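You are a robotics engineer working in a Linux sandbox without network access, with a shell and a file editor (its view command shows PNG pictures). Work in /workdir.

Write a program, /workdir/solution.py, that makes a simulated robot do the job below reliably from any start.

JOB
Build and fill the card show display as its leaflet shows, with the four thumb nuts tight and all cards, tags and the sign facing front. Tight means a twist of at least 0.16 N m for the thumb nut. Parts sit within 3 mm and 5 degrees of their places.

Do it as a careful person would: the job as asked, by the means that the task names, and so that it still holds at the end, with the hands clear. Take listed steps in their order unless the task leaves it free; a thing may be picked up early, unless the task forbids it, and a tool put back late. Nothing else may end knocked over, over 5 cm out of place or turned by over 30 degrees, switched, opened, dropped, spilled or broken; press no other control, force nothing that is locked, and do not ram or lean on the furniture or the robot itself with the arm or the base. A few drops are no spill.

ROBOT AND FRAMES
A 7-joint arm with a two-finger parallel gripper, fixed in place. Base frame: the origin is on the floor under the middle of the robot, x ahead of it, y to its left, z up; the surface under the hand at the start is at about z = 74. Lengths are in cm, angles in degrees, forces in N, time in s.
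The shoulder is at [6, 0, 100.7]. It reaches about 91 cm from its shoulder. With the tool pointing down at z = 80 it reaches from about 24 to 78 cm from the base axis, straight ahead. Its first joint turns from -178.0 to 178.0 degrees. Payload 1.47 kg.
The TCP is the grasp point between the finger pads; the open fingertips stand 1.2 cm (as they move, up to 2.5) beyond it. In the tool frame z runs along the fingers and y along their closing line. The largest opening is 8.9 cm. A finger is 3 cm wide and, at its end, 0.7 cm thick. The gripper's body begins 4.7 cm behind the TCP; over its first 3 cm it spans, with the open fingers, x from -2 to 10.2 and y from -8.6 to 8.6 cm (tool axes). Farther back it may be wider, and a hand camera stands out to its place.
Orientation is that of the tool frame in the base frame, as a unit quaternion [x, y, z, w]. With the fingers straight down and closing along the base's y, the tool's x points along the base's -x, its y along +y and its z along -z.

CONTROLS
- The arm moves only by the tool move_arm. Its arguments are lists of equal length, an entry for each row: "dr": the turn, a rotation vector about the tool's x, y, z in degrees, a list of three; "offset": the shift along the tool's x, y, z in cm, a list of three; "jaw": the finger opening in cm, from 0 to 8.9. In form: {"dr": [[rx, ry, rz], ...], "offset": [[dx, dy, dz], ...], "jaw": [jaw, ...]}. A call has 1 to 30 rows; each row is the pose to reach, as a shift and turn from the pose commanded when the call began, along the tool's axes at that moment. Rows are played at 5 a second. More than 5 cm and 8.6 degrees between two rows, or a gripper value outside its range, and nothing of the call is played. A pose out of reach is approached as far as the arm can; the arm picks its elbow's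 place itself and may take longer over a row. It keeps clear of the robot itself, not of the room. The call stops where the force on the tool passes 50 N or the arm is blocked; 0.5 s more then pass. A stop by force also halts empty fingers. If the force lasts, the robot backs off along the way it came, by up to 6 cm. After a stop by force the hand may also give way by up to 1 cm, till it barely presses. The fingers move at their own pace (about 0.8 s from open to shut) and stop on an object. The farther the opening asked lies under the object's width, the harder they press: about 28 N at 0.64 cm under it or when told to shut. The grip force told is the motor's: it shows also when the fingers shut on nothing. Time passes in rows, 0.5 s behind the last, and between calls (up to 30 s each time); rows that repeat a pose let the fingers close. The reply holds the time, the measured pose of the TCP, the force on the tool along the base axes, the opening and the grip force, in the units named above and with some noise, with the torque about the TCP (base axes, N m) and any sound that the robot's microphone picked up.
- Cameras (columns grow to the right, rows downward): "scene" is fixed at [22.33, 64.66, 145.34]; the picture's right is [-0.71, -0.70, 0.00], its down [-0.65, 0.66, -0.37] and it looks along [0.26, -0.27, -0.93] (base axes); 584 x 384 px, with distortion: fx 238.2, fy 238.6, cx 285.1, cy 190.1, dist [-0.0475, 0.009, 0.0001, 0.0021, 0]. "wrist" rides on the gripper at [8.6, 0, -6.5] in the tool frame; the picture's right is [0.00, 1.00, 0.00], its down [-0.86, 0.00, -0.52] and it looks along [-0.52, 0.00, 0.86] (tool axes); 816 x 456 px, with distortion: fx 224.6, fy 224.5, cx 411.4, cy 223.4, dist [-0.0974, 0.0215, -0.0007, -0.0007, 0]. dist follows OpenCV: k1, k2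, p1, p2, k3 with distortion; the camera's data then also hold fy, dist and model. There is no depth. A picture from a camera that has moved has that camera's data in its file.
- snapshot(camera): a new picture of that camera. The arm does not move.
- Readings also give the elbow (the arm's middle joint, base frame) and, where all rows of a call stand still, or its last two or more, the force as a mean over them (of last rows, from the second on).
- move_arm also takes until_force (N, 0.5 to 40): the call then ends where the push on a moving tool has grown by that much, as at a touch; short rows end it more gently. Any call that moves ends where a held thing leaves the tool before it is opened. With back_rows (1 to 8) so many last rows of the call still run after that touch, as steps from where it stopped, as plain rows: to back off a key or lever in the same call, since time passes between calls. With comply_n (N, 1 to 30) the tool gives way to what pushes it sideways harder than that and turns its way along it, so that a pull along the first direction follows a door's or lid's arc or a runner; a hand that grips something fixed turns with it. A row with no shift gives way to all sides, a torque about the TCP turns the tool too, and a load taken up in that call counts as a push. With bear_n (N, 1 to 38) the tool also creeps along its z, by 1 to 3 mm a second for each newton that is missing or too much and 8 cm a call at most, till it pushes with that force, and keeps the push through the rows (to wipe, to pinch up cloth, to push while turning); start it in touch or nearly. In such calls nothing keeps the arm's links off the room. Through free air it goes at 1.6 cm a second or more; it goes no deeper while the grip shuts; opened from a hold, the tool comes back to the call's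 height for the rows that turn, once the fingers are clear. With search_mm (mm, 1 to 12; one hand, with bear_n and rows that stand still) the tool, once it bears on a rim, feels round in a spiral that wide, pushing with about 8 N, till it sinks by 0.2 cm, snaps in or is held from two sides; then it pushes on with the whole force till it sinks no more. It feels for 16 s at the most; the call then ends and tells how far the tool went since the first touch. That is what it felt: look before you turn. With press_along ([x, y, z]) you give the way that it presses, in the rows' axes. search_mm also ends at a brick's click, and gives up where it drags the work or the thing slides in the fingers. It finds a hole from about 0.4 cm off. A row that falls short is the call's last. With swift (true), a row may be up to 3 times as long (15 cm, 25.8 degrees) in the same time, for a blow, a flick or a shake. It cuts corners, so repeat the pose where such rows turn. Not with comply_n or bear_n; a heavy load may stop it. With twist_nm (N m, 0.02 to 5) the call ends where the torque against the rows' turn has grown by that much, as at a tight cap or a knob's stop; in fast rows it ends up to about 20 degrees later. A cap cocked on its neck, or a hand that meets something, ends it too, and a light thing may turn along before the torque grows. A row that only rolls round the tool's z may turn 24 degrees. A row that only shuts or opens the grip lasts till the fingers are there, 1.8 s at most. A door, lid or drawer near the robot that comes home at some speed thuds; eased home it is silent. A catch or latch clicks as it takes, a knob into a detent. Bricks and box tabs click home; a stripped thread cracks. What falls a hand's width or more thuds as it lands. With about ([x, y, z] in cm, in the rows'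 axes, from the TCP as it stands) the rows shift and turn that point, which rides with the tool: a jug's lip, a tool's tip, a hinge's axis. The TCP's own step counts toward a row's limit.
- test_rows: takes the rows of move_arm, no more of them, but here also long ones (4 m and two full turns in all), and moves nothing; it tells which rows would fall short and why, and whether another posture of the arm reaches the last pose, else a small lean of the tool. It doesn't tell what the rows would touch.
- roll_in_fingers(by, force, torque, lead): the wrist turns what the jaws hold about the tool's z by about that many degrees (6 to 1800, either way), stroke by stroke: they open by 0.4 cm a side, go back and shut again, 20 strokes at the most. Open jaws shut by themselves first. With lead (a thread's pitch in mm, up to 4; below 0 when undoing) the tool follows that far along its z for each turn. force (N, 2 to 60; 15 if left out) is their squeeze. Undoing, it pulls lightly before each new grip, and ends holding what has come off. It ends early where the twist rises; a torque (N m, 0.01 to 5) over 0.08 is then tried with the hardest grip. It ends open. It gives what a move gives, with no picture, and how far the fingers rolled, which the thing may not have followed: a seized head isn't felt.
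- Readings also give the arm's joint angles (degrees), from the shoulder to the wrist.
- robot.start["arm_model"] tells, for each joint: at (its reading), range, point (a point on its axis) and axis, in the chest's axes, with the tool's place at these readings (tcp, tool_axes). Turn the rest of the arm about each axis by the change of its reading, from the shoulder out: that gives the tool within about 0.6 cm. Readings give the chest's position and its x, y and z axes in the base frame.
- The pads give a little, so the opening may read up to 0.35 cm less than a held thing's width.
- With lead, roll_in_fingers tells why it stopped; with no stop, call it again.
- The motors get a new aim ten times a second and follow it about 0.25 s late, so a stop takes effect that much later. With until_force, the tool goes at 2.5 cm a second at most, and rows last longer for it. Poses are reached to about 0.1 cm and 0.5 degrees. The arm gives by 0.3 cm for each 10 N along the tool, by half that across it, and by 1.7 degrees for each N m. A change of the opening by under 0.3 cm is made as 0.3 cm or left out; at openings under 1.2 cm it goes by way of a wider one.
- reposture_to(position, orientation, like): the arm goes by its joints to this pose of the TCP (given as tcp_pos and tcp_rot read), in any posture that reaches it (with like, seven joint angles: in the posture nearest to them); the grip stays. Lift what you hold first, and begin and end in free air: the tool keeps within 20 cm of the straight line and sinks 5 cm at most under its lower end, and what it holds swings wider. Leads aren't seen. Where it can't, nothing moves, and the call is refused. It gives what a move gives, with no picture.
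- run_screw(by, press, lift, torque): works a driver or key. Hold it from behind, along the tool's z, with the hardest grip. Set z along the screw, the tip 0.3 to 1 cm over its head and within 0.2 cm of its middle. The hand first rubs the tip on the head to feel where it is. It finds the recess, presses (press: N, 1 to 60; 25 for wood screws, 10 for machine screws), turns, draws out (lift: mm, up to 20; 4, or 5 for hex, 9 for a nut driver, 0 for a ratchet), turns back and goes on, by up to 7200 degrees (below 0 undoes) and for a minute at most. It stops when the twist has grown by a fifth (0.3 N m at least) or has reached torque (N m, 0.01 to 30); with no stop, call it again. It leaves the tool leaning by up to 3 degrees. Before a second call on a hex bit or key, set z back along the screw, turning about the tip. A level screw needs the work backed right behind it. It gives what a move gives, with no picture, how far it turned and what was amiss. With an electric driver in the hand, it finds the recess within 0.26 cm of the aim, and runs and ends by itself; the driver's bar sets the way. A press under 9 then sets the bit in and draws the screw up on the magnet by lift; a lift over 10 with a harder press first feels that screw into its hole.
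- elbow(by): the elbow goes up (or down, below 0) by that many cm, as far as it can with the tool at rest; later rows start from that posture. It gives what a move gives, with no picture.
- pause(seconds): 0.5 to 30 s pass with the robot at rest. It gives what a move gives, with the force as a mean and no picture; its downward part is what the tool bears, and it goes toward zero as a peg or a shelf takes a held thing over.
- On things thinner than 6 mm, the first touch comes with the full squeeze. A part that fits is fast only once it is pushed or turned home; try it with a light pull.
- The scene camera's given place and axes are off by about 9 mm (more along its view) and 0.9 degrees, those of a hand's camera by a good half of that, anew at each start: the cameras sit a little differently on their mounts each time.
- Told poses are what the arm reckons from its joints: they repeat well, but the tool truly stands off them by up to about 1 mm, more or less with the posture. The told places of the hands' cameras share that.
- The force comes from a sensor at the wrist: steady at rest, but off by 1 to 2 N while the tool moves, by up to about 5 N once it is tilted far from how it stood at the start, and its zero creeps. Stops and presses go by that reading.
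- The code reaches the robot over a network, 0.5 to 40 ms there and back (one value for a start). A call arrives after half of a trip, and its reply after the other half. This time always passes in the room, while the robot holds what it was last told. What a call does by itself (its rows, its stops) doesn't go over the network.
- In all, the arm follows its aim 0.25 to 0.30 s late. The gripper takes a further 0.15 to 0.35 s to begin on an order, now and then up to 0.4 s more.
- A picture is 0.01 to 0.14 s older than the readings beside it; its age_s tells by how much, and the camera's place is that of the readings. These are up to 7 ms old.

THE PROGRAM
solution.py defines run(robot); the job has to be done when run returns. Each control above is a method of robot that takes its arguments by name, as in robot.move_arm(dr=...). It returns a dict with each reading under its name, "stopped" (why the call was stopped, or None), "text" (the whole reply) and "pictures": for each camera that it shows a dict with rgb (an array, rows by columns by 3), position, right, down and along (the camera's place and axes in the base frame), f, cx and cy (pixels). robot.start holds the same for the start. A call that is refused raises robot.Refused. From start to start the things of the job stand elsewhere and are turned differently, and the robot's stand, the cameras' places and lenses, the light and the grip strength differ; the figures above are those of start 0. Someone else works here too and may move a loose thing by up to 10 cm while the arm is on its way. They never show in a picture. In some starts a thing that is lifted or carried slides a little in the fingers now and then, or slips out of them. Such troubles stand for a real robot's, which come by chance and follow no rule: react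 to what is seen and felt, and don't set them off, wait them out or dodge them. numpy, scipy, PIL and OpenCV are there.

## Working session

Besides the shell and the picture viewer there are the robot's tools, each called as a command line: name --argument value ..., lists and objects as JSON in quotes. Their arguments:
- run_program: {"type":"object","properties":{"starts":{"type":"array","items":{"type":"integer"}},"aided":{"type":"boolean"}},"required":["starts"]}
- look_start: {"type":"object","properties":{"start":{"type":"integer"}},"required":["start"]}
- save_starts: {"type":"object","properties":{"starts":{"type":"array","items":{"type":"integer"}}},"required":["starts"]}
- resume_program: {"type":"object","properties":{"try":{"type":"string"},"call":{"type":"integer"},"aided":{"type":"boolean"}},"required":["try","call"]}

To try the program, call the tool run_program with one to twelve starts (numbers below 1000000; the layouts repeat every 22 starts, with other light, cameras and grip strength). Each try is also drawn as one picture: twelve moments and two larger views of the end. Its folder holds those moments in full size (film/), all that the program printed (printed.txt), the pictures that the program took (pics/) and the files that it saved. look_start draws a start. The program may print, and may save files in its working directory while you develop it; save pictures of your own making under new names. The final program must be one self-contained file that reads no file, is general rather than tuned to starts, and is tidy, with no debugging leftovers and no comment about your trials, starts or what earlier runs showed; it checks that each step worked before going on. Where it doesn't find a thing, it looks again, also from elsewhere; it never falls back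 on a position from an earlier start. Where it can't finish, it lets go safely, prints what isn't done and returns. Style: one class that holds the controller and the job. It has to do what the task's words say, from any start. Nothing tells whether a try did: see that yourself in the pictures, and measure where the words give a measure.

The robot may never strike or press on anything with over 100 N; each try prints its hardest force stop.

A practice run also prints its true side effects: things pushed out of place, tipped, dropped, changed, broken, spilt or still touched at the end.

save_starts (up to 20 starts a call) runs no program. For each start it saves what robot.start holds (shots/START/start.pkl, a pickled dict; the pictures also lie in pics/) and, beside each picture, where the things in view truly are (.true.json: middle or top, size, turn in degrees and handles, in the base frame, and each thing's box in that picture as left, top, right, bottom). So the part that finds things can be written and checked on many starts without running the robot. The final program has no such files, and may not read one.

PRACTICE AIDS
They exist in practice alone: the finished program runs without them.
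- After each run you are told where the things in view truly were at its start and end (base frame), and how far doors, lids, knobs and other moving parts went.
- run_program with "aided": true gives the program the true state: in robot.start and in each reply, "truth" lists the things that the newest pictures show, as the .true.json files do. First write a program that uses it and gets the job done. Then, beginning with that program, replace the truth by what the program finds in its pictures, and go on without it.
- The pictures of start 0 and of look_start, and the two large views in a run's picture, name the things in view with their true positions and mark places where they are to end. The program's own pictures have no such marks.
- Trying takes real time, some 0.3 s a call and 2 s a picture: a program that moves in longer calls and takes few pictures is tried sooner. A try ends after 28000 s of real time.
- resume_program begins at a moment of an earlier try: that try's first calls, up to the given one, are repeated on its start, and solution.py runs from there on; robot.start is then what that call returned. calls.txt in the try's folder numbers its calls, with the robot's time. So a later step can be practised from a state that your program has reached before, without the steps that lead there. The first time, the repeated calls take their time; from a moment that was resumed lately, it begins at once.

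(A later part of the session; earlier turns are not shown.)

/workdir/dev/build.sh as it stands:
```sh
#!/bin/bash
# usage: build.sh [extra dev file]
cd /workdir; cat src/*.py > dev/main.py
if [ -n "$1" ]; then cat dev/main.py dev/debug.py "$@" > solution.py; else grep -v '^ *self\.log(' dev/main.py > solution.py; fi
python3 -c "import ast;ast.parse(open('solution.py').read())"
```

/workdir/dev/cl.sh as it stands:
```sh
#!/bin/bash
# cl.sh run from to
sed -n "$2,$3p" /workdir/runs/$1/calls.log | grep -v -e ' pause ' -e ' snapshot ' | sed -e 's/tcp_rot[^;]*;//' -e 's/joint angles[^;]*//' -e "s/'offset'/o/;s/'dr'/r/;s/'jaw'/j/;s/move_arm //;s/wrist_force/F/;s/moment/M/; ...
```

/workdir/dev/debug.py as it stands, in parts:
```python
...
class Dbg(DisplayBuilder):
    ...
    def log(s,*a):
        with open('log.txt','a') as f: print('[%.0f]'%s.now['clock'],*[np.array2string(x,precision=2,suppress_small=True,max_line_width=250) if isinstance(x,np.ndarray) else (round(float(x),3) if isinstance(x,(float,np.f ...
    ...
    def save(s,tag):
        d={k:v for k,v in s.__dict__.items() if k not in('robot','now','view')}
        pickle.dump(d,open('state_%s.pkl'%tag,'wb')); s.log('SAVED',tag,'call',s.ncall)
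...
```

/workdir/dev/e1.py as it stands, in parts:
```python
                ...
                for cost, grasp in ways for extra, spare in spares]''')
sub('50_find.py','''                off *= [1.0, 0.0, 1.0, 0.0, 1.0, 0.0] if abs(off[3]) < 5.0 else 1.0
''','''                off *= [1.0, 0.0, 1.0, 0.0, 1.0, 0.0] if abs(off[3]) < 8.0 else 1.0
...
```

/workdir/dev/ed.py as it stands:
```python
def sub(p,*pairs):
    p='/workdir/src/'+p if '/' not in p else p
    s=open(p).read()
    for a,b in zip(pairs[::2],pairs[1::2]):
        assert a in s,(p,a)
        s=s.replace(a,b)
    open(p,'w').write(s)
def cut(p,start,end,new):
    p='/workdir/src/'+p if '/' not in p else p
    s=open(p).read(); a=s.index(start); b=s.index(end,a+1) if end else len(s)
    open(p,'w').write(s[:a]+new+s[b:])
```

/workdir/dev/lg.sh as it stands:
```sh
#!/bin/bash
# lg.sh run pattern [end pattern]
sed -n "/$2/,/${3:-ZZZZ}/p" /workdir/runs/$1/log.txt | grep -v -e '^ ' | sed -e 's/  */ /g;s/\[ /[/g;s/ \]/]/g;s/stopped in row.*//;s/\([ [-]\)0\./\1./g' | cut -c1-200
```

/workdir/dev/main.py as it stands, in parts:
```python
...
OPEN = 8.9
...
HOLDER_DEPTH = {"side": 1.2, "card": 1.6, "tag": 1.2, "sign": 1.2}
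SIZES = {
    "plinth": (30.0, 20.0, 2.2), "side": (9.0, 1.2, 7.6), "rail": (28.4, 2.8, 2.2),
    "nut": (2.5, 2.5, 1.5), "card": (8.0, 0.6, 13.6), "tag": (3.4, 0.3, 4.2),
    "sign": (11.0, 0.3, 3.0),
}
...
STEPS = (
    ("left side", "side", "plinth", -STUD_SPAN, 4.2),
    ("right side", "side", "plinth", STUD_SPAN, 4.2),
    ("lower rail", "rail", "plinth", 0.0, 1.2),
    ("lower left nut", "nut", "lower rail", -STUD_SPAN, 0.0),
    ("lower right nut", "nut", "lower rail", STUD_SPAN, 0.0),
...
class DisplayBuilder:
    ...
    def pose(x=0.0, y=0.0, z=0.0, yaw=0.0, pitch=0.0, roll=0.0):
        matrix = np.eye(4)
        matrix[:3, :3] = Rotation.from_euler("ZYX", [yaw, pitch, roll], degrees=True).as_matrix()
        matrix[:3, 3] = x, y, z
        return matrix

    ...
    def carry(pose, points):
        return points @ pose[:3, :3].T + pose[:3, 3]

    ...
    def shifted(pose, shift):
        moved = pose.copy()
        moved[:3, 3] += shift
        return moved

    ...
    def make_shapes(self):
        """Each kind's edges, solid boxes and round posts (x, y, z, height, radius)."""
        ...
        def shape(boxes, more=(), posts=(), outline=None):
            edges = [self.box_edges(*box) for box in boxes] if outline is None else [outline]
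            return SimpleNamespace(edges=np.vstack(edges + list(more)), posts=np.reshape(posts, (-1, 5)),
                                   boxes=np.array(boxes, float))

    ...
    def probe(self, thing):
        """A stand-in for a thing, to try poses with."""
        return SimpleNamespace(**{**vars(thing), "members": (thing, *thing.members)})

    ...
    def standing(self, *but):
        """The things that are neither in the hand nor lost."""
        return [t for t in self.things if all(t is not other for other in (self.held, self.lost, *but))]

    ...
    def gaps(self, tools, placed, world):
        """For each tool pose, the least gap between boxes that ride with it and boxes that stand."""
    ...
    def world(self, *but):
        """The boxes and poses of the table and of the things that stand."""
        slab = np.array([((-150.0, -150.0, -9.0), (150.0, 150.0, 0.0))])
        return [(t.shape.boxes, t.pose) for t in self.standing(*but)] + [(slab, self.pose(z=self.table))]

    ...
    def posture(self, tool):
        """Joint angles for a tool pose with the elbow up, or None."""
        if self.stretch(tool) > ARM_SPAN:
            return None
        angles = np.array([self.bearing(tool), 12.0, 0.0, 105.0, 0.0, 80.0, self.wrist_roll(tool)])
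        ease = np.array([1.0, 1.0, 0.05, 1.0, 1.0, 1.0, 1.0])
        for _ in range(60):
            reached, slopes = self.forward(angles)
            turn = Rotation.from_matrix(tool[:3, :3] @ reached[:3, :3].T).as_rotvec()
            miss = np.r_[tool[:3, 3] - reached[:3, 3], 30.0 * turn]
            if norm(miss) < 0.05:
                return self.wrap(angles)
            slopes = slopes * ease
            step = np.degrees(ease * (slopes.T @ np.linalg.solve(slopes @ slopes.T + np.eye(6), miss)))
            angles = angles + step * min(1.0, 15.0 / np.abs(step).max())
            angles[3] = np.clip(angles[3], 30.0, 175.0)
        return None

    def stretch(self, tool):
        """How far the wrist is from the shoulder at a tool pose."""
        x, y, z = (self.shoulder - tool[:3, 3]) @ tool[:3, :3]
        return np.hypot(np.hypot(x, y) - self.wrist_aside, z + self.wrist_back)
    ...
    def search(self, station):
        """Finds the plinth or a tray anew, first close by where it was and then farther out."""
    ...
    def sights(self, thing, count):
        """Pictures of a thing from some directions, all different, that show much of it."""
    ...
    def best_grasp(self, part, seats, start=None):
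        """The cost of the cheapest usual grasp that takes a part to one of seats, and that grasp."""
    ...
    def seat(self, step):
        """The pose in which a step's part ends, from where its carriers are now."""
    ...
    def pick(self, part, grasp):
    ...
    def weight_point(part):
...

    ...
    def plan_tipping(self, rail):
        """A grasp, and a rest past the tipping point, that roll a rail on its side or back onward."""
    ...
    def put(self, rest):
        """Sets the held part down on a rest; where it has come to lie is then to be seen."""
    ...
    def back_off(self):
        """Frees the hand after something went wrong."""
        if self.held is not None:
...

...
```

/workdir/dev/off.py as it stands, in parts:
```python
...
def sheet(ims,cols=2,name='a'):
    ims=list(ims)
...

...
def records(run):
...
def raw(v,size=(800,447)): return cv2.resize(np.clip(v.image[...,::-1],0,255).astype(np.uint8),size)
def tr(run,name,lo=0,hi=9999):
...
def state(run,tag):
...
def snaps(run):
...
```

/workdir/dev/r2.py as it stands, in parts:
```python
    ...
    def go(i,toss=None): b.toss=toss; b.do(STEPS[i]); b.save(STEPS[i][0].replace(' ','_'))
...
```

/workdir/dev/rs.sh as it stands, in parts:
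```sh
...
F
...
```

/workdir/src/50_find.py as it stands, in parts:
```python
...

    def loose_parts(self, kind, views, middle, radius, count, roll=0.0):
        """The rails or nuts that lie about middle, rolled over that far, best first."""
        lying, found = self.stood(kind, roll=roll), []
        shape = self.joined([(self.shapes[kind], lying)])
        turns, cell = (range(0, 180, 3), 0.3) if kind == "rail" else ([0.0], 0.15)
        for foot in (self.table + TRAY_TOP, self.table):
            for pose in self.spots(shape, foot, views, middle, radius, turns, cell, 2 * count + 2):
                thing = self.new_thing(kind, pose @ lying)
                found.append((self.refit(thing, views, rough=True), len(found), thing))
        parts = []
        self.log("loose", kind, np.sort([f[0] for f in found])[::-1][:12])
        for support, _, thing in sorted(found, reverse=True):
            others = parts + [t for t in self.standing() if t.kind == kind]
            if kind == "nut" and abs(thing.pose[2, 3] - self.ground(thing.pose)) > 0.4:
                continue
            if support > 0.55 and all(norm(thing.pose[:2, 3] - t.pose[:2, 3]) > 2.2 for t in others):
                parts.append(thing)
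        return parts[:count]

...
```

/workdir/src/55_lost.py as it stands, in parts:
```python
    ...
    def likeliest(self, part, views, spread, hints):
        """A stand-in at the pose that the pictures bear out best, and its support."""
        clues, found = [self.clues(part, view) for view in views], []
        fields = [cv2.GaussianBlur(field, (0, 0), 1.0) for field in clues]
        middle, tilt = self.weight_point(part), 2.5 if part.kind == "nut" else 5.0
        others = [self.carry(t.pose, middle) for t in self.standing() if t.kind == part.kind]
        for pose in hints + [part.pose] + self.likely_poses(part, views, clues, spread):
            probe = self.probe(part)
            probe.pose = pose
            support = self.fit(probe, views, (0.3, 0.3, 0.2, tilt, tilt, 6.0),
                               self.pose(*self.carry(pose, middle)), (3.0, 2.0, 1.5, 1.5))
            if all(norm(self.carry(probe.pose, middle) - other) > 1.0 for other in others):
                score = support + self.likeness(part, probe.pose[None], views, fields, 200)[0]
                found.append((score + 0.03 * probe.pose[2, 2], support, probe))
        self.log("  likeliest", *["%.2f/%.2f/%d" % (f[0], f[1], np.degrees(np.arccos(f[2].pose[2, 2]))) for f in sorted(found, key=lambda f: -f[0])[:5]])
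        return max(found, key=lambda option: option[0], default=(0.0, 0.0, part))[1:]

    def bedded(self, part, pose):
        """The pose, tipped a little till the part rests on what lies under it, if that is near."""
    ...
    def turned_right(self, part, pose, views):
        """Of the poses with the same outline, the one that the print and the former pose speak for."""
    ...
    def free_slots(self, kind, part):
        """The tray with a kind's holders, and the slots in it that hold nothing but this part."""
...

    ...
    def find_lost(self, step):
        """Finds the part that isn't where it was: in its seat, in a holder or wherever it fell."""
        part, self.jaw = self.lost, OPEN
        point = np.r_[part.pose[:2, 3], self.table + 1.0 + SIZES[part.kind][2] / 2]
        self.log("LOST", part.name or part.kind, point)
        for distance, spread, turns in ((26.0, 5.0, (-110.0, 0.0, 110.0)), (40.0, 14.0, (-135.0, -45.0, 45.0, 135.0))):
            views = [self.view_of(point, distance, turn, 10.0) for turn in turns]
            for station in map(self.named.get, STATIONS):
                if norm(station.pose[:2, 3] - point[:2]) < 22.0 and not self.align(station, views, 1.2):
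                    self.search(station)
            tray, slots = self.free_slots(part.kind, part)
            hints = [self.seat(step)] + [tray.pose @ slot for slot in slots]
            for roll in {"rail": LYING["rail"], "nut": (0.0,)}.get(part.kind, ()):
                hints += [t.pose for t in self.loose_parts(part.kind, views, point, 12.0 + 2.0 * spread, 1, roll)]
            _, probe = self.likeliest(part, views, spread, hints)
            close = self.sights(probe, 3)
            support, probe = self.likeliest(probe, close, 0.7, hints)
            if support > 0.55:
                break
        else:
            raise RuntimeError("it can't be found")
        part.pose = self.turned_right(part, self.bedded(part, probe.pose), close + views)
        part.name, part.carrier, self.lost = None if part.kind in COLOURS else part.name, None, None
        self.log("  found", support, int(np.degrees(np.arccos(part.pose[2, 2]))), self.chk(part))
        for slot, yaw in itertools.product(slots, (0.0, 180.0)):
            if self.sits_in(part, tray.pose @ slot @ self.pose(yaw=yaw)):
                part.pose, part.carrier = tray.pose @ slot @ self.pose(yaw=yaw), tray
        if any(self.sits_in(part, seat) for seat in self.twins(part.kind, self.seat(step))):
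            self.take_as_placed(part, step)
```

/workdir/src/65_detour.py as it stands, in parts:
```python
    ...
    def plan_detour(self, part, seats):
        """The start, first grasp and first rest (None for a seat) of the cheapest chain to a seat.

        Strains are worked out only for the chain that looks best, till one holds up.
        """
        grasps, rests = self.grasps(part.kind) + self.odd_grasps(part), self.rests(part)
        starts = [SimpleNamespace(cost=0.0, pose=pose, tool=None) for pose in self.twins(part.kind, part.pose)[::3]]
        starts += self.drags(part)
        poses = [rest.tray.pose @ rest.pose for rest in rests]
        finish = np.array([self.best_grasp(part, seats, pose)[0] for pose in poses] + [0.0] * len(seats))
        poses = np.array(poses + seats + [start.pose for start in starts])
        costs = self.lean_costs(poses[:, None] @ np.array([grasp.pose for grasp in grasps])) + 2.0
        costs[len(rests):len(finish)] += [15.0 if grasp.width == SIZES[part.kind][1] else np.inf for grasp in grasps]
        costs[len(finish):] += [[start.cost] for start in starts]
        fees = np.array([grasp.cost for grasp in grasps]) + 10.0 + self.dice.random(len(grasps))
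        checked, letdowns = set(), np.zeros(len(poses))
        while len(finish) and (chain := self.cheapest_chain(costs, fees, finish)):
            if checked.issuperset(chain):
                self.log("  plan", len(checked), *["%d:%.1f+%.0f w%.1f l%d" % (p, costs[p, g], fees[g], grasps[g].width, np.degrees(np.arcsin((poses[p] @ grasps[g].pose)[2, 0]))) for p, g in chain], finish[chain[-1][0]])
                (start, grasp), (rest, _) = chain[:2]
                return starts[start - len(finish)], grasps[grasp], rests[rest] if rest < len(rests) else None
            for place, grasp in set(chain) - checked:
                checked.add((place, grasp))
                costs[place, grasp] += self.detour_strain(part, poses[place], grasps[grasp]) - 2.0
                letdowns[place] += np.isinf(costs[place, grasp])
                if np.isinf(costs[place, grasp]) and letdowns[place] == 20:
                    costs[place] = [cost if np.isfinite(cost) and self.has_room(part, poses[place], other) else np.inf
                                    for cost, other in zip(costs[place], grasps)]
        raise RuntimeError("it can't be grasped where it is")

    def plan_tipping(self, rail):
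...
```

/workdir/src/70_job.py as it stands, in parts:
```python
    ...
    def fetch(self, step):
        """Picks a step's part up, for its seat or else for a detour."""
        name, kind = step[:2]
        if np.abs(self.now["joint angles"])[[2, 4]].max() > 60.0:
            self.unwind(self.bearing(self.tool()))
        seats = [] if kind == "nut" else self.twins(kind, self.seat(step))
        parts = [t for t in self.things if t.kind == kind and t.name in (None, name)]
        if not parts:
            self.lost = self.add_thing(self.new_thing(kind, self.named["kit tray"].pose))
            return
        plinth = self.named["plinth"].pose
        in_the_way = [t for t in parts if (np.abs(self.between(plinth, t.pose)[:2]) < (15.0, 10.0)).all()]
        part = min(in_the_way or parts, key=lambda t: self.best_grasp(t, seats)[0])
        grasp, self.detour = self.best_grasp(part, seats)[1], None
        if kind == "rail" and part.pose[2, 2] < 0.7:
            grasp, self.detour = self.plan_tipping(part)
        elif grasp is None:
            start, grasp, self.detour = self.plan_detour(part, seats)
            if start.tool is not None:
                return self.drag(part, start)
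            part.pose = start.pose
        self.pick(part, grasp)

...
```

```bash
cd /workdir; ls runs/030_start129; sed -n '96,106p' runs/030_start129/calls.txt | cut -c1-150; dev/cl.sh 030_start129 1 6 300; cat > /tmp/a.py <<'E'
import sys; sys.path.insert(0,'/workdir/dev')
from off import *
for run in ('029_start129','030_start129'):
    R=records(run); s=R[0]; print(run,s['clock'],s['tcp_pos'],s['gripper_width'],s.get('stopped'),[(t['centre'],t['yaw'],t['tilt']) for t in s['truth'] if 'rail' in t['name']])
tr('030_start129','rail',0,8)
E
python3 /tmp/a.py | cut -c1-250
```

```text
calls.log
calls.txt
film
film.png
log.txt
pics
printed.txt
rec.pkl
solution.py
state_found2.pkl
96 182.7 s move_arm
97 184.8 s move_arm
98 186.3 s move_arm
99 188.5 s move_arm
100 194.4 s move_arm
101 201.0 s move_arm
102 207.7 s move_arm
103 210.0 s move_arm
104 211.0 s pause
105 211.0 s snapshot
106 215.9 s move_arm
1 follow {o: (30, [-9.01, -28.55, -1.89]), r: (30, [-1.34, -0.38, -15.75]), j: (30, 0.0)} | t: 201.0 ; p: [31.91, 22.13, 94.18] ;  F: [-0.5, 0.2, -0.9] ; M: [-0.03, -0.08, 0.0] ; w: 2.81 ; ff: 26.1 ; 
2 follow {o: (27, [-0.73, 55.86, 1.34]), r: (27, [-8.45, 1.34, 144.47]), j: (27, 8.9)} | t: 207.7 ; p: [53.09, -29.63, 94.2] ;  F: [0.1, 0.6, 0.3] ; M: [-0.09, 0.01, -0.01] ; w: 8.89 ; ff: 0.1 ; ; heard: thud
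3 follow {o: (9, [19.36, -2.14, 4.34]), r: (9, [-5.54, 2.1, 37.07]), j: (9, 8.9)} | t: 210.0 ; p: [44.5, -47.55, 92.53] ;  F: [-0.2, 0.3, 0.4] ; M: [-0.05, -0.04, -0.01] ; w: 8.89 ; ff: 0.2 ; 
6 follow {o: (18, [-2.63, -1.79, -0.45]), r: (18, [19.13, 0.02, -108.33]), j: (18, 8.9)} | t: 215.9 ; p: [47.66, -48.28, 92.48] ;  F: [-0.2, 0.4, 0.1] ; M: [-0.06, -0.02, 0.0] ; w: 8.89 ; ff: 0.0 ; 
029_start129 190.8 [46.26, -46.91, 92.55] 0.0 stopped in row 9: the held thing left the tool; the commanded pose is now the measured one [([45.1, -35.4, 76.0], 1.0, 0), ([45.4, -49.8, 75.4], 171.0, 90)]
030_start129 194.4 [44.46, -5.1, 92.31] 2.81 None [([45.1, -35.4, 76.0], 1.0, 0), ([44.5, -5.1, 90.6], -173.0, 1)]
1 move_arm 201.0 [31.91, 22.13, 94.18] [([45.1, -35.4, 76.0], 1.0, 0), ([32.0, 22.1, 92.5], -157.0, 3)]
2 move_arm 207.7 [53.09, -29.63, 94.2] [([45.1, -35.4, 76.0], 1.0, 0), ([26.5, 17.3, 75.1], 123.0, 180)]
```

View /workdir/runs/030_start129/film.png

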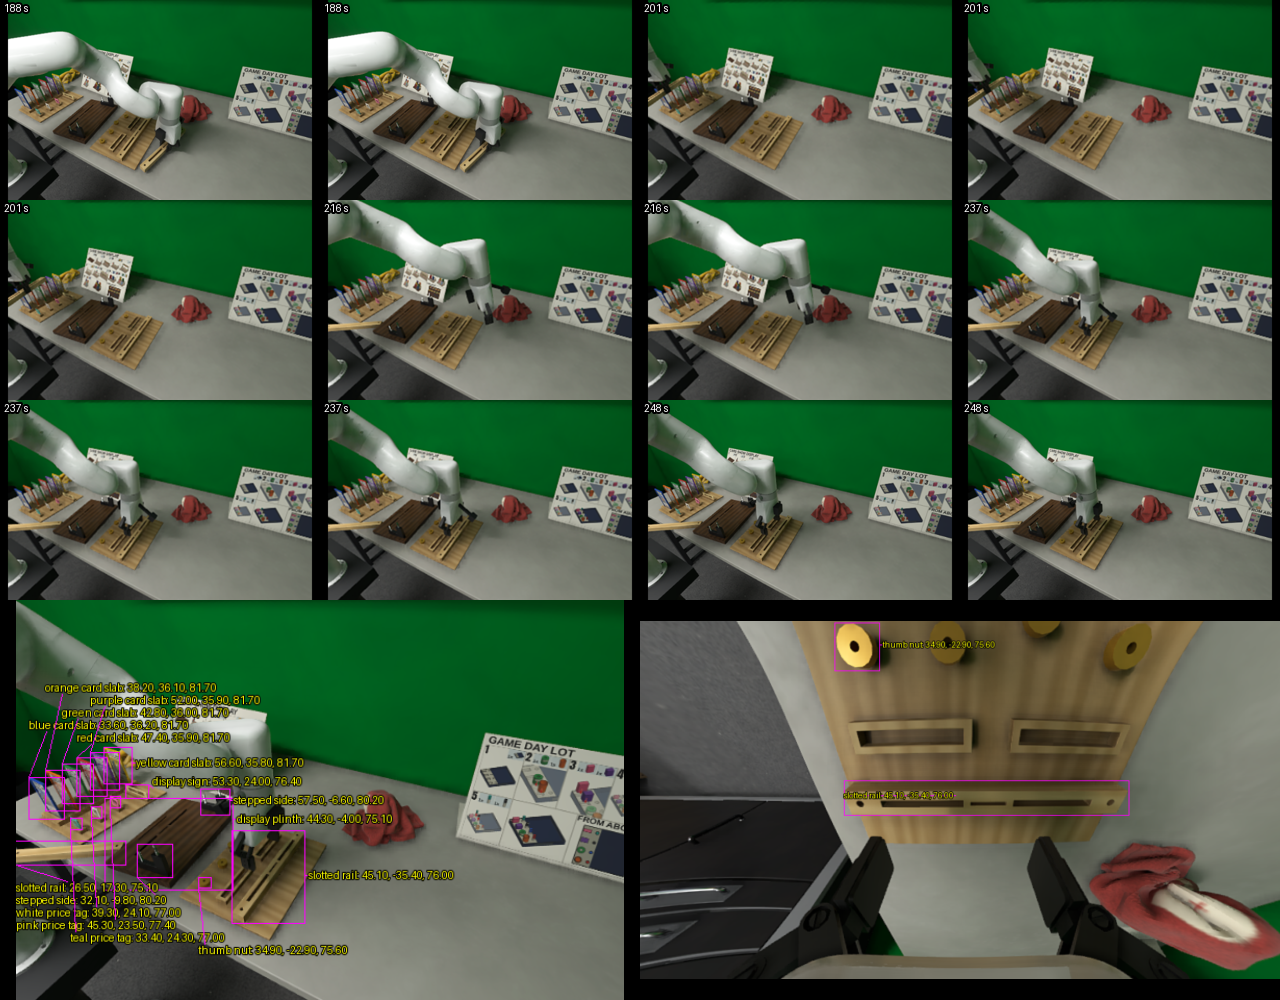

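```bash
cd /workdir; cat > /tmp/e.py <<'E'
import sys; sys.path.insert(0,'/workdir/dev')
from ed import *
sub('50_find.py','''    def loose_parts(self''','''    def is_new(self, part, known):
        """Whether a part that is seen is other than all of some known things."""
        alike = [(thing.shape.boxes, thing.pose) for thing in known if thing.kind == part.kind]
        return not alike or self.gaps([part.pose], [(part.shape.boxes, np.eye(4))], alike)[0] > -min(SIZES[part.kind]) / 3.0

    def loose_parts(self''',
'''            others = parts + [t for t in self.standing() if t.kind == kind]
''','',
'''            if support > 0.55 and all(norm(thing.pose[:2, 3] - t.pose[:2, 3]) > 2.2 for t in others):
''','''            if support > 0.55 and self.is_new(thing, parts + self.standing()):
''')
sub('55_lost.py','''        others = [self.carry(t.pose, middle) for t in self.standing() if t.kind == part.kind]
''','',
'''            if all(norm(self.carry(probe.pose, middle) - other) > 1.0 for other in others):
''','''            if self.is_new(probe, self.standing()):
''')
E
python3 /tmp/e.py
cat > /tmp/body <<'E'
p,o=sorted([t for t in b.things if t.kind=='rail'],key=lambda t:t.pose[2,3]); o.name='x'; m=b.pose(z=1.1)
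        for flip in (0,180):
            p.pose=p.pose@m@b.pose(roll=flip)@inv(m); g,b.detour=b.plan_tipping(p); b.pick(p,g); b.put(b.detour); b.find_lost(STEPS[2])
        b.save('back'); go(2)
E
dev/rs.sh 028_start129 right_side "$(cat /tmp/body)"
```

```text
resume 028_start129 at 92
[175] SAVED right_side call 92
92 175.3 s snapshot
```

resume_program --try "028_start129" --call 92 --aided true

```text
start 129: the program ran to its end; ended at 192 s after 9 calls; force stops 0; side effects: none; picture: runs/031_start129/film.png
truly, at the start (base frame, cm): display plinth middle [44.3, -4.0, 75.1], turned -173.0 degrees; slotted rail middle [45.1, -35.4, 76.0], turned 1.0 degrees; slotted rail middle [44.6, -50.6, 75.1], turned 163.0 degrees; stepped side middle [38.0, -29.4, 80.3], turned -89.0 degrees; stepped side middle [52.0, -29.1, 80.3], turned -89.0 degrees; red card slab middle [47.4, 35.9, 81.7], turned -91.0 degrees; blue card slab middle [33.6, 36.2, 81.7], turned -91.0 degrees; yellow card slab middle [56.6, 35.8, 81.7], turned -91.0 degrees; green card slab middle [42.8, 36.0, 81.7], turned -91.0 degrees; purple card slab middle [52.0, 35.9, 81.7], turned -91.0 degrees; orange card slab middle [38.2, 36.1, 81.7], turned -91.0 degrees; white price tag middle [39.3, 24.1, 77.0], turned -91.0 degrees; pink price tag middle [45.3, 24.0, 77.0], turned -91.0 degrees; teal price tag middle [33.3, 24.2, 77.0], turned -91.0 degrees; display sign middle [53.3, 24.0, 76.4], turned -91.0 degrees; thumb nut middle [34.9, -22.9, 75.6], turned 91.0 degrees
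truly, at the end (base frame, cm): display plinth middle [44.3, -4.0, 75.1], turned -173.0 degrees; slotted rail middle [45.1, -35.4, 76.0], turned 1.0 degrees; slotted rail middle [44.8, -46.9, 75.6], turned 171.0 degrees; stepped side middle [32.1, -9.8, 80.2], turned -173.0 degrees; stepped side middle [57.5, -6.6, 80.2], turned -173.0 degrees; red card slab middle [47.4, 35.9, 81.7], turned -91.0 degrees; blue card slab middle [33.6, 36.2, 81.7], turned -91.0 degrees; yellow card slab middle [56.6, 35.8, 81.7], turned -91.0 degrees; green card slab middle [42.8, 36.0, 81.7], turned -91.0 degrees; purple card slab middle [52.0, 35.9, 81.7], turned -91.0 degrees; orange card slab middle [38.2, 36.1, 81.7], turned -91.0 degrees; white price tag middle [39.3, 24.1, 77.0], turned -91.0 degrees; pink price tag middle [45.3, 24.0, 77.0], turned -91.0 degrees; teal price tag middle [33.3, 24.2, 77.0], turned -91.0 degrees; display sign middle [53.3, 24.0, 76.4], turned -91.0 degrees; thumb nut middle [34.9, -22.9, 75.6], turned 91.0 degrees
.rows(steps, **options):
       ~~~~~~~~~^^^^^^^^^^^^^^^^^^
  File "solution.py", line 501, in rows
    raise RuntimeError("it slipped out of the fingers")
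RuntimeError: it slipped out of the fingers
```

```bash
cd /workdir; dev/lg.sh 031_start129 . | grep -v -e 'loose rail' -e SAVED -e align | cut -c1-150
```

```text
[175] tipping 0 9.889 [-.28 . 3.32 45.84 -45.84 -81.28] 14
[175] pick None [. . 3.58] [. -.03 1.] 2.8 3.8
[182] update rail .951 .92 [.06 -.02 -.1 -2.98 -.1 -.05]
[187] gripped 2.81 [-.23 .16 -.06] [-.04 .05 -.02] [. -.02 -.03 . -.13 -.29] [-33.5 49.4 -26.8 81.4 25.3 56.1 -50.2]
[189] lifted 2.81 [-.1 .7 -1.2] [-.1 -.01 .] T:-.1 .0 .0 tilt 0
[192] FAIL Traceback (most recent call last):
RuntimeError: it slipped out of the fingers
```

```bash
cd /workdir; cat > /tmp/body <<'E'
p,o=sorted([t for t in b.things if t.kind=='rail'],key=lambda t:t.pose[2,3]); o.name='x'; m=b.pose(z=1.1)
        for _ in range(9):
            try:
                if b.lost is not None: b.find_lost(STEPS[2])
                if p.pose[2,2]<-.7: break
                p.pose=p.pose@m@b.pose(roll=180*(p.pose[2,2]<.7))@inv(m); g,b.detour=b.plan_tipping(p); b.pick(p,g); b.put(b.detour)
            except RuntimeError as e: b.log('TESTRETRY',e); b.back_off()
        b.save('back'); go(2)
E
dev/rs.sh 028_start129 right_side "$(cat /tmp/body)"
```

```text
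resume 028_start129 at 92
[175] SAVED right_side call 92
92 175.3 s snapshot
```

resume_program --try "028_start129" --call 92 --aided true

```text
start 129: the program ran to its end; ended at 536 s after 169 calls; force stops 0; side effects: none; picture: runs/032_start129/film.png
truly, at the start (base frame, cm): display plinth middle [44.3, -4.0, 75.1], turned -173.0 degrees; slotted rail middle [45.1, -35.4, 76.0], turned 1.0 degrees; slotted rail middle [44.6, -50.6, 75.1], turned 163.0 degrees; stepped side middle [38.0, -29.4, 80.3], turned -89.0 degrees; stepped side middle [52.0, -29.1, 80.3], turned -89.0 degrees; red card slab middle [47.4, 35.9, 81.7], turned -91.0 degrees; blue card slab middle [33.6, 36.2, 81.7], turned -91.0 degrees; yellow card slab middle [56.6, 35.8, 81.7], turned -91.0 degrees; green card slab middle [42.8, 36.0, 81.7], turned -91.0 degrees; purple card slab middle [52.0, 35.9, 81.7], turned -91.0 degrees; orange card slab middle [38.2, 36.1, 81.7], turned -91.0 degrees; white price tag middle [39.3, 24.1, 77.0], turned -91.0 degrees; pink price tag middle [45.3, 24.0, 77.0], turned -91.0 degrees; teal price tag middle [33.3, 24.2, 77.0], turned -91.0 degrees; display sign middle [53.3, 24.0, 76.4], turned -91.0 degrees; thumb nut middle [34.9, -22.9, 75.6], turned 91.0 degrees
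truly, at the end (base frame, cm): display plinth middle [44.3, -4.0, 75.1], turned -173.0 degrees; slotted rail middle [45.1, -35.4, 76.0], turned 1.0 degrees; slotted rail middle [44.5, -5.2, 79.5], turned -173.0 degrees; stepped side middle [32.1, -9.8, 80.2], turned -173.0 degrees; stepped side middle [57.5, -6.6, 80.2], turned -173.0 degrees; red card slab middle [47.4, 35.9, 81.7], turned -91.0 degrees; blue card slab middle [33.6, 36.2, 81.7], turned -91.0 degrees; yellow card slab middle [56.6, 35.8, 81.7], turned -91.0 degrees; green card slab middle [42.8, 36.0, 81.7], turned -91.0 degrees; purple card slab middle [52.0, 35.9, 81.7], turned -91.0 degrees; orange card slab middle [38.2, 36.1, 81.7], turned -91.0 degrees; white price tag middle [39.3, 24.1, 77.0], turned -91.0 degrees; pink price tag middle [45.3, 24.0, 77.0], turned -91.0 degrees; teal price tag middle [33.3, 24.2, 77.0], turned -91.0 degrees; display sign middle [53.3, 24.0, 76.4], turned -91.0 degrees; thumb nut middle [34.9, -22.9, 75.6], turned 91.0 degrees
```

```bash
cd /workdir; dev/lg.sh 032_start129 . | grep -v -e 'loose rail' -e SAVED -e align -e gripped -e held | cut -c1-130
```

```text
[175] tipping 0 9.889 [-.28 . 3.32 45.84 -45.84 -81.28] 14
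[175] pick None [. . 3.58] [. -.03 1.] 2.8 3.8
[182] update rail .923 .92 [.1 -.05 -.16 -2.99 -.22 -.01]
[188] lifted 2.81 [-.2 .4 -.9] [-.06 -.03 .] T:-.1 .0 .1 tilt 1
[196] watch .735 .4 [.19 . .07 -.01 .1 .08] T:-.2 .0 .1 tilt 60 !!
[210] LOST rail [44.82 -30.84 76.1]
[226] likeliest 1.15/0.69/89 1.14/0.70/90 1.13/0.70/89 1.10/0.49/109 1.06/0.54/109
[245] likeliest 1.30/0.81/88 1.30/0.79/88 1.29/0.72/91 1.28/0.80/88 1.28/0.73/91
[245] print [-157.16 -234.58 -157.22 -234.64]
[245] found .806 90 T:-.1 .1 .0 tilt 90 !!
[245] tipping -1 6.433 [-1.49 -. 3.09 -35.05 35.05 -84.96] 35
[245] pick None [. -2.8 1.1] [-. -.01 1.] 2.2 3.2
[255] update rail .933 1.0 [.24 .03 -.03 .03 .17 -.15]
[262] lifted 2.2 [-.1 .5 -1.3] [-.07 -.01 .01] T:-.2 -.2 -.0 tilt 90 !!
[268] watch .833 .0 [.21 -.14 .01 -. -.02 -.27] T:-.2 -.2 .1 tilt 135 !!
[282] LOST rail [44.84 -29.53 76.1]
[298] likeliest 1.36/0.90/179 1.34/0.90/179 1.18/0.57/100 1.17/0.59/100 1.14/0.57/100
[328] likeliest 1.36/0.92/179 1.34/0.93/179 1.33/0.92/179 1.01/0.59/0 .99/0.59/0
[328] print [-148.36 57.82 -148.42 57.76]
[328] found .923 179 T:-.0 -.0 -.1 tilt 180 !!
[328] STEP lower rail
[338] tipping 2 9.916 [-2.16 -. 4.44 -91.53 91.53 -51.62] 14
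[338] pick None [. . -1.38] [-. . 1.] 2.8 3.8
[345] update rail 1.0 1.0 [.34 -.06 -.04 -.03 -.14 .05]
[351] lifted 2.81 [-.4 -.1 -1.4] [.01 -.04 -.01] T:-.4 -.1 -.1 tilt 180 !!
[358] watch .875 .0 [-.01 -. -.04 -. .67 .] T:-.4 -.0 -.1 tilt 121 !!
[372] LOST rail [44.97 -28.96 76.1]
[387] likeliest 1.18/0.57/101 1.13/0.52/102 1.10/0.64/89 1.08/0.64/89 1.07/0.62/88
[414] likeliest 1.31/0.89/89 1.28/0.88/89 1.28/0.88/89 1.27/0.88/89 1.27/0.87/89
[414] print [-376.24 -244.62 -376.18 -244.56]
[414] found .888 89 T:-.0 -.1 .1 tilt 90 !!
[414] tipping -1 6.447 [-1.49 -. 3.09 -35.05 35.05 -84.96] 35
[414] pick None [. -2.8 1.1] [-. -.01 1.] 2.2 3.2
[422] update rail .933 1.0 [.38 -.01 .04 . -.03 .29]
[429] lifted 2.2 [-.1 -.2 -1.4] [.03 . .] T:-.4 -.0 .1 tilt 90 !!
[435] watch .913 .0 [.21 -.05 -. . -.05 -.42] T:-.5 -.1 .0 tilt 45 !!
[449] LOST rail [44.84 -29.63 76.1]
[465] likeliest 1.58/0.91/0 1.57/0.91/0 1.54/0.91/0 1.53/0.91/0 1.37/0.88/179
[492] likeliest 1.59/0.94/0 1.58/0.95/0 1.57/0.95/0 1.57/0.94/0 1.56/0.94/0
[492] print [-336.78 -214.36 -336.84 -214.42]
[492] found .937 0 T:-.1 .0 .1 tilt 0
[492] pick None [. . 2.93] [. . 1.] 2.8 4.4
[502] update rail .962 .92 [-.04 .07 .06 1.25 -.21 -.03]
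[509] lifted 2.81 [. -.5 -1.5] [.07 . -.01] T:0.0 -.0 .0 tilt 0
[516] watch .842 .75 [.07 .02 .05 -.01 .1 -.08] T:0.0 .1 .1 tilt 1
[524] tap [. .] -.521
[530] home [-.1 .01 -. .09 . -.08] [-.5 . .9] [. .17 -.05]
[536] stance lower rail 1.0 -.0 T:-.1 .0 -.0 tilt 0
```

```bash
cd /workdir; dev/lg.sh 028_start122 "STEP orange" | grep -v -e SAVED -e align | head -14 | cut -c1-170; dev/lg.sh 028_start130 "STEP green" | grep -v -e SAVED -e align | head -12 | cut -c1-170; cat > /tmp/a.py <<'E'
import sys; sys.path.insert(0,'/workdir/dev')
from off import *
ims=[]
for run,t0,t1 in (('028_start122',2226,2262),('028_start130',1734,1770)):
    L=[v for b,v in snaps(run) if t0<b.now['clock']<t1]
    ims+=[raw(v,(640,358)) for v in (L[0],L[2])]
sheet(ims)
E
python3 /tmp/a.py | cut -c1-250
```

```text
[2206] STEP orange card
[2206] pick orange card [-. . 12.97] [-. . 1.] .6 3.4
[2218] gripped .64 [-.43 -1.04 1.29] [.2 -.07 .01] [.04 .04 -.01 -.08 -.15 -.04] [70.7 55.3 46.8 62. -37.9 76.8 -22.3]
[2221] lifted .64 [-.4 -1.1 .4] [.2 -.05 .] T:-.0 -.0 -.0 tilt 0
[2225] RETRY TOSSED [('orange card slab', [-8.5, 59.6, 75.6], -51.0, 124)]
[2226] LOST orange card [.49 67.87 81.75]
[2243] likeliest .78/0.61/101 .75/0.59/101 .73/0.59/101 .65/0.50/18 .63/0.47/13
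[2261] likeliest .84/0.65/80 .82/0.66/99 .80/0.64/80 .78/0.62/99 .76/0.61/102
[2261] print [.32 .29 .29 .48]
[2261] found .652 80 T:6.6 -4.5 12.6 tilt 0 !!
[2270] plan 111 19:3.2+19 w8.0 l9 13:2.3+19 w8.0 l0 13:3.0+18 w8.0 l44 0:2.8+18 w8.0 l-44 .386
[2270] pick orange card [. -1.3 11.8] [-.17 -.02 .99] 8.0 8.9
[2278] update orange card .625 .438 [.02 -. -.04 .03 -.28 .08]
[2285] gripped .0 [-1.04 -3.05 6.75] [-.01 -.02 -.03] [.13 -.02 -.39 -.14 . -.07] [82. 47.6 4.4 81.7 5.1 43.9 -53.9]
[1714] STEP green card
[1714] pick green card [. -. 12.97] [-. -. 1.] .6 3.4
[1725] gripped .64 [-.95 -.24 .76] [.03 -.1 .] [-.01 -.05 .04 -.03 .04 .29] [76.1 34.9 9.4 83.5 -6.1 62.2 132.9]
[1728] lifted .64 [-.8 .4 .7] [-.05 -.12 -.02] T:-.1 .0 .0 tilt 0
[1733] RETRY TOSSED [('green card slab', [15.4, 63.3, 77.9], -46.0, 81)]
[1734] LOST green card [12.55 60.9 81.79]
[1747] likeliest 1.19/0.88/80 1.17/0.89/99 1.11/0.80/81 1.10/0.81/98 1.08/0.76/79
[1770] likeliest 1.36/0.92/80 1.36/0.92/80 1.31/0.92/99 1.29/0.88/80 1.27/0.86/80
[1770] print [.29 3.28 3.39 .36]
[1770] found .917 80 T:0.0 -.0 .1 tilt 81 !!
[1770] RETRY it can't be grasped where it is [('green card slab', [15.4, 63.3, 77.9], -46.0, 81)]
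[1779] RETRY it can't be grasped where it is [('green card slab', [15.4, 63.3, 77.9], -46.0, 81)]
```

View /workdir/view/a.png

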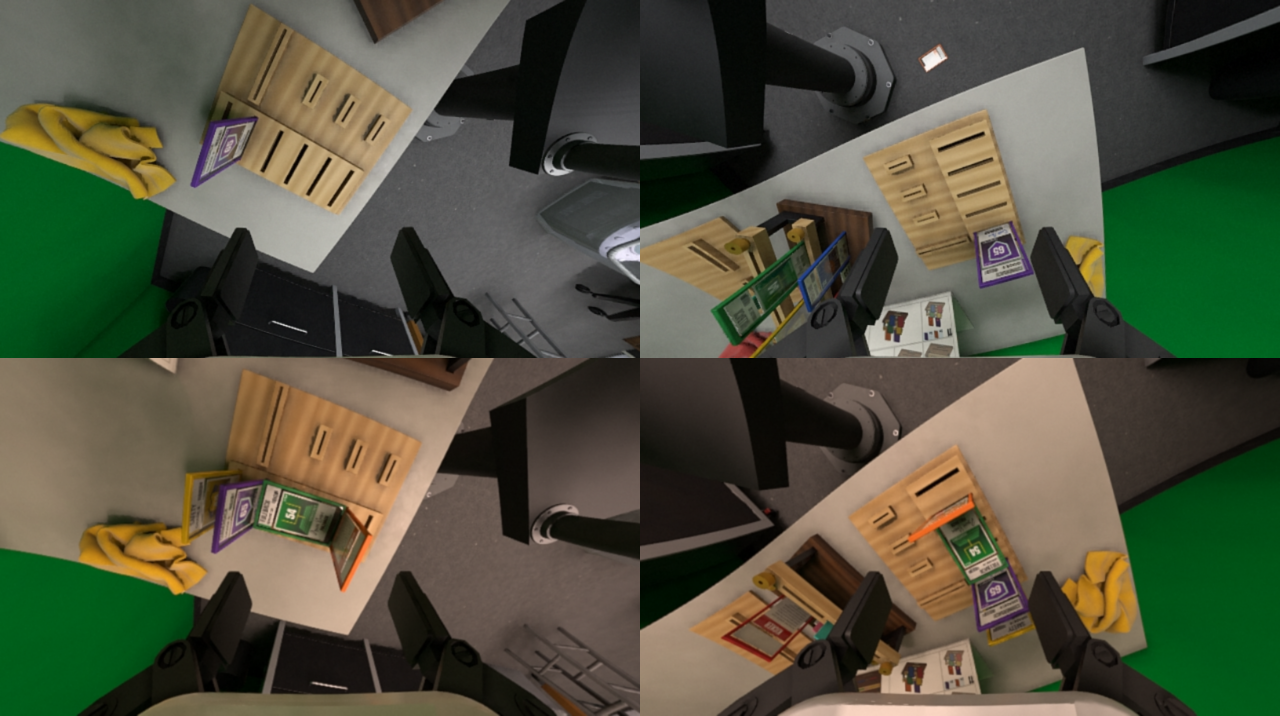

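```bash
cd /workdir; cat > /tmp/a.py <<'E'
import glob,re,collections
D=collections.defaultdict(list)
for f in sorted(glob.glob('/workdir/runs/0[23]*/log.txt')):
    kind=None;last=None
    for l in open(f):
        m=re.search(r'LOST (?:\w+ )?(\w+) \[',l)
        if m: kind=m[1]
        m=re.search(r'likeliest (-?[\d.]+)/([\d.]+)',l)
        if m: last=float(m[1]),float(m[2])
        m=re.search(r'  found .*T:(\S+) (\S+) (\S+) tilt',l)
        if m and last:
            e=max(abs(float(x)) for x in m.groups()); D[kind].append('%.2f%s'%(last[0],'!' if e>.6 else ''))
for k,v in D.items(): print(k,' '.join(sorted(v)))
E
python3 /tmp/a.py
```

```text
tag 1.20 1.21 1.23 1.23 1.25 1.27 1.33 1.53 1.63 1.70
sign 1.34 1.35 1.43 1.60 1.60 1.80 1.82
card 0.84! 0.84! 1.18 1.20 1.21 1.23 1.26 1.27 1.28 1.28 1.31 1.31 1.32 1.32 1.32 1.32 1.33 1.34 1.36 1.36 1.36 1.37 1.38 1.38 1.40 1.40 1.42 1.56 1.64 1.66
side 1.02 1.04 1.04 1.05 1.06 1.07 1.11
nut 1.24! 1.29 1.31 1.31! 1.32 1.33 1.33 1.33 1.34 1.37 1.37 1.37! 1.41! 1.42 1.44 1.46! 1.49! 1.51! 1.59 1.60 1.62! 1.64 1.64! 1.65 1.67! 1.68 1.69! 1.71 1.79!
rail 0.62! 0.65! 0.66! 0.69! 0.70! 0.92! 1.20 1.30 1.31 1.36 1.49 1.59 1.64 1.65 1.73 1.78
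```

```bash
cd /workdir; cat > /tmp/e.py <<'E'
import sys; sys.path.insert(0,'/workdir/dev')
from ed import *
sub('55_lost.py','''        """A stand-in at the pose that the pictures bear out best, and its support."""''',
'''        """The score, the support and a stand-in at the pose that the pictures bear out best."""''',
'default=(0.0, 0.0, part))[1:]','default=(0.0, 0.0, part))',
'''        part, self.jaw = self.lost, OPEN
''','''        part, finds, self.jaw = self.lost, [], OPEN
''',
'''            _, probe = self.likeliest(part, views, spread, hints)
            close = self.sights(probe, 3)
            support, probe = self.likeliest(probe, close, 0.7, hints)
            if support > 0.55:
                break
        else:
            raise RuntimeError("it can't be found")
        part.pose = self.turned_right(part, self.bedded(part, probe.pose), close + views)
''','''            *_, probe = self.likeliest(part, views, spread, hints)
            close = self.sights(probe, 3)
            finds.append((*self.likeliest(probe, close, 0.7, hints), close + views))
            if finds[-1][0] > 0.98:
                break
        score, support, probe, views = max(finds, key=lambda find: find[0])
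        if score < 0.8 or support < 0.5:
            raise RuntimeError("it can't be found")
        part.pose = self.turned_right(part, self.bedded(part, probe.pose), views)
''')
sub('65_detour.py',
'''        """The start, first grasp and first rest (None for a seat) of the cheapest chain to a seat.

        Strains are worked out only for the chain that looks best, till one holds up.
''','''        """The start, first grasp and first rest (None for a seat) of the cheapest chain to a seat.

        Strains are worked out only for the chain that looks best, till one holds up or none is left.
''',
'''        raise RuntimeError("it can't be grasped where it is")
''','''        return None

    def make_room(self, fallen):
        """Picks up the nearest part in a holder that has a free slot farther from a fallen one."""
        point = self.carry(fallen.pose, self.weight_point(fallen))
        stock = [t for t in self.standing(fallen) if t.carrier is self.named["card tray"]]
        for part in sorted(stock, key=lambda t: norm(t.pose[:3, 3] - point)):
            tray, slots = self.free_slots(part.kind, part)
            depth, distance = HOLDER_DEPTH[part.kind], norm(part.pose[:3, 3] - point)
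            for slot in sorted(slots, key=lambda slot: -norm((tray.pose @ slot)[:3, 3] - point)):
                pose, grasp = tray.pose @ slot, self.best_grasp(part, [tray.pose @ slot])[1]
                room = self.gaps([self.shifted(pose, (depth + 0.5) * Z)], [(part.shape.boxes, np.eye(4))], self.world(part))
                if distance + 1.0 < norm(pose[:3, 3] - point) and distance < 15.0 and room[0] > 0.3 and grasp is not None:
                    self.log("  make room", part.name, slot[:3, 3])
                    self.detour = SimpleNamespace(tray=tray, pose=slot, depth=depth)
                    return self.pick(part, grasp)
        raise RuntimeError("it can't be grasped where it is")
''')
sub('70_job.py','''            start, grasp, self.detour = self.plan_detour(part, seats)
''','''            plan = self.plan_detour(part, seats)
            if plan is None:
                return self.make_room(part)
            start, grasp, self.detour = plan
''')
E
python3 /tmp/e.py; grep "SAVED" runs/028_start130/log.txt | tail -12 | head -5
```

```text
[1572] SAVED sign call 569
[1644] SAVED blue_card call 608
[1714] SAVED red_card call 647
[1733] SAVED retry3 call 657
[1770] SAVED found4 call 677
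```

```bash
cd /workdir; cat > /tmp/a.py <<'E'
import sys; sys.path.insert(0,'/workdir/dev')
from off import *
b=state('028_start130','found4'); b.shapes=b.make_shapes()
for t in b.things: t.shape=b.shapes[t.kind]
p=[t for t in b.things if t.name=='green card'][0]; seats=[b.seat(STEPS[14])]
def pick(part,g): print('pick',part.name,g.pose[:3,3]); part.pose=b.detour.tray.pose@b.detour.pose
b.pick=pick
for i in range(3):
    t=time.time(); pl=b.plan_detour(p,seats); print(time.time()-t,pl is not None)
    if pl: break
    b.make_room(p)
E
python3 /tmp/a.py | cut -c1-250; cat dev/exp.py; for d in runs/02[478]*; do awk -v d=${d##*start} '/STEP/{s=$3" "$4} /nudge 1.1/{n[s]++} END{for(k in n) if(k!~/card/) printf "%s:%d ",k,n[k]; print d}' $d/log.txt; done
```

```text
3.3939731121063232 False
  make room purple card [ -6.2 -11.5   0.9]
pick purple card [ 0.6   0.   12.82]
  plan 233 15:0.3+18 w8.0 l-5 9:2.2+18 w8.0 l-15 9:6.4+20 w8.0 l60 1:2.9+20 w8.0 l-29 0.64
10.67271113395691 True
def exp(b):
    global RESTING_LEAN
    def steady(part,tool,top,slow):
        tool = (b.nudge(part, tool, 0.01) + b.nudge(part, tool, -0.01)) / 2
        start = b.shifted(tool, top * part.pose[:3, 1]); b.jaw = b.release_opening(part)
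        b.travel(b.within_reach(start @ b.pose(z=-3.0))); b.move(start, 0.5, until_force=4.0)
        for lean in b.leans(part): b.move(b.nudge(part, tool, lean), 0.15, until_force=4.0)
        y=part.pose[:3,1]; c=b.chk(part)
        if slow: b.slide(-0.4*y,0.025)
        b.move(b.shifted(tool, b.sway(part, lean, SIZES[part.kind][2]) * y), 0.3)
        b.move(b.within_reach(b.aim @ b.pose(z=-4.0)), 1.0); return c
    log,b.log=b.log,lambda *a:None
    for k,st in enumerate(STEPS[12:]):
        part=b.named[st[0]]; top=b.examine(part)
        for rep in range(1):
            for RESTING_LEAN,slow in (((1.1,0),(0.4,1)),((1.1,1),(0.01,0)))[(k+b.seed)%2]:
                c=steady(part,b.straddle(part),top,slow); top=b.examine(part)
                log('EXP',st[0][:3],RESTING_LEAN,slow,top,c,b.chk(part))
114
115
116
117
pink tag:1 teal tag:1 white tag:1 sign :1 118
pink tag:1 teal tag:1 white tag:1 sign :3 120
121
pink tag:3 teal tag:1 white tag:1 sign :2 122
pink tag:1 teal tag:1 white tag:3 sign :1 123
pink tag:1 teal tag:1 white tag:1 sign :1 124
pink tag:2 teal tag:3 white tag:1 sign :3 125
pink tag:1 teal tag:1 white tag:1 sign :1 126
pink tag:2 teal tag:1 white tag:1 sign :1 127
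128
129
pink tag:2 teal tag:1 white tag:1 sign :2 130
pink tag:1 teal tag:1 white tag:1 sign :3 131
pink tag:1 teal tag:1 white tag:1 sign :3 132
```

```bash
cd /workdir; for d in runs/02[78]*; do echo -n "${d##*start}: "; grep -e "stance sign" $d/log.txt | awk '{printf "%.2f/%.2f(%s,%s°) ",$4,$5,$7,$10}'; echo; done | grep '('; echo; for d in runs/02[78]*; do echo -n "${d##*start}: "; grep -e "stance .* tag" $d/log.txt | awk '{printf "%s%.2f(%s°) ",substr($3,1,1),$6,$11}'; echo; done | grep '('
```

```text
118: 0.94/-0.01(0.1,0°) 0.93/-0.01(0.1,0°) 0.88/-0.01(0.1,0°) 
120: 0.87/0.07(0.0,0°) 0.91/0.16(0.0,3°) 0.92/0.17(0.1,3°) 0.95/0.05(0.1,0°) 0.89/0.01(0.0,0°) 
122: 0.87/0.01(-0.0,0°) 0.83/0.17(0.1,3°) 0.86/0.07(-0.0,0°) 
123: 0.93/0.03(0.1,0°) 0.92/0.05(0.1,0°) 0.85/0.06(0.1,0°) 
124: 0.93/-0.04(0.0,0°) 0.92/0.05(0.1,0°) 0.88/0.04(0.1,0°) 
125: 0.90/-0.04(-0.1,0°) 0.90/0.19(0.1,5°) 0.91/0.14(0.1,4°) 0.93/0.12(0.1,3°) 0.88/0.10(0.1,3°) 
126: 0.85/-0.06(-0.0,0°) 0.87/0.01(0.1,0°) 0.92/0.04(0.1,0°) 
127: 0.95/0.00(-0.0,0°) 0.95/0.05(0.0,0°) 0.91/0.04(0.0,0°) 
130: 0.94/-0.05(-0.1,0°) 0.90/0.19(0.0,4°) 0.89/0.11(0.1,3°) 
131: 0.87/-0.00(0.1,0°) 0.86/-0.17(-0.0,4°) 0.89/0.15(0.2,3°) 0.86/0.06(0.1,0°) 
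132: 0.89/-0.01(-0.1,0°) 0.91/0.15(0.1,4°) 0.87/-0.27(-0.1,5°) 0.92/0.08(0.0,3°) 0.92/0.09(0.0,2°) 

118: w-0.13(0°) w0.14(2°) p-0.03(0°) p0.04(0°) t-0.01(0°) t0.06(0°) w-0.02(0°) p0.03(0°) t0.04(0°) 
120: w0.10(1°) w-0.00(0°) p-0.00(0°) p0.05(0°) t0.04(0°) t-0.00(3°) w-0.02(0°) p0.04(0°) t0.01(0°) 
122: w0.02(0°) w0.04(0°) p0.05(0°) p-0.28(4°) p0.30(4°) p0.01(0°) t-0.00(0°) t0.02(0°) 
123: w-0.00(0°) w0.11(1°) p-0.01(0°) p0.01(0°) t-0.03(0°) t0.09(0°) w0.23(0°) w0.24(4°) w0.20(1°) p0.04(0°) t0.02(0°) 
124: w0.04(1°) w0.04(0°) p0.01(0°) p0.04(0°) t-0.06(0°) t-0.01(0°) w0.04(0°) p0.04(0°) t-0.04(0°) 
125: w-0.09(1°) w0.16(2°) p-0.04(0°) p0.24(3°) p0.00(0°) t-0.06(0°) t-0.33(5°) t0.25(4°) t-0.01(0°) w-0.01(0°) p-0.01(0°) t-0.10(0°) 
126: w-0.07(0°) w-0.04(1°) p0.16(3°) p-0.01(0°) t-0.01(0°) t0.10(0°) w0.06(0°) p0.01(0°) t0.05(0°) 
127: w0.02(0°) w0.10(1°) p0.02(0°) p0.21(3°) p0.05(0°) t-0.20(2°) t0.04(0°) w0.04(0°) p-0.02(0°) t-0.09(0°) 
130: w0.04(1°) w0.18(3°) p0.16(2°) p-0.26(4°) p0.20(3°) t0.00(0°) t0.03(0°) 
131: w-0.02(0°) w-0.10(2°) p0.20(3°) p0.03(0°) t0.15(2°) t0.02(0°) 
132: w0.01(0°) w0.20(3°) p0.01(0°) p0.14(3°) t0.03(0°) t0.06(0°) w0.14(3°) p0.22(3°) t0.21(0°) 
```

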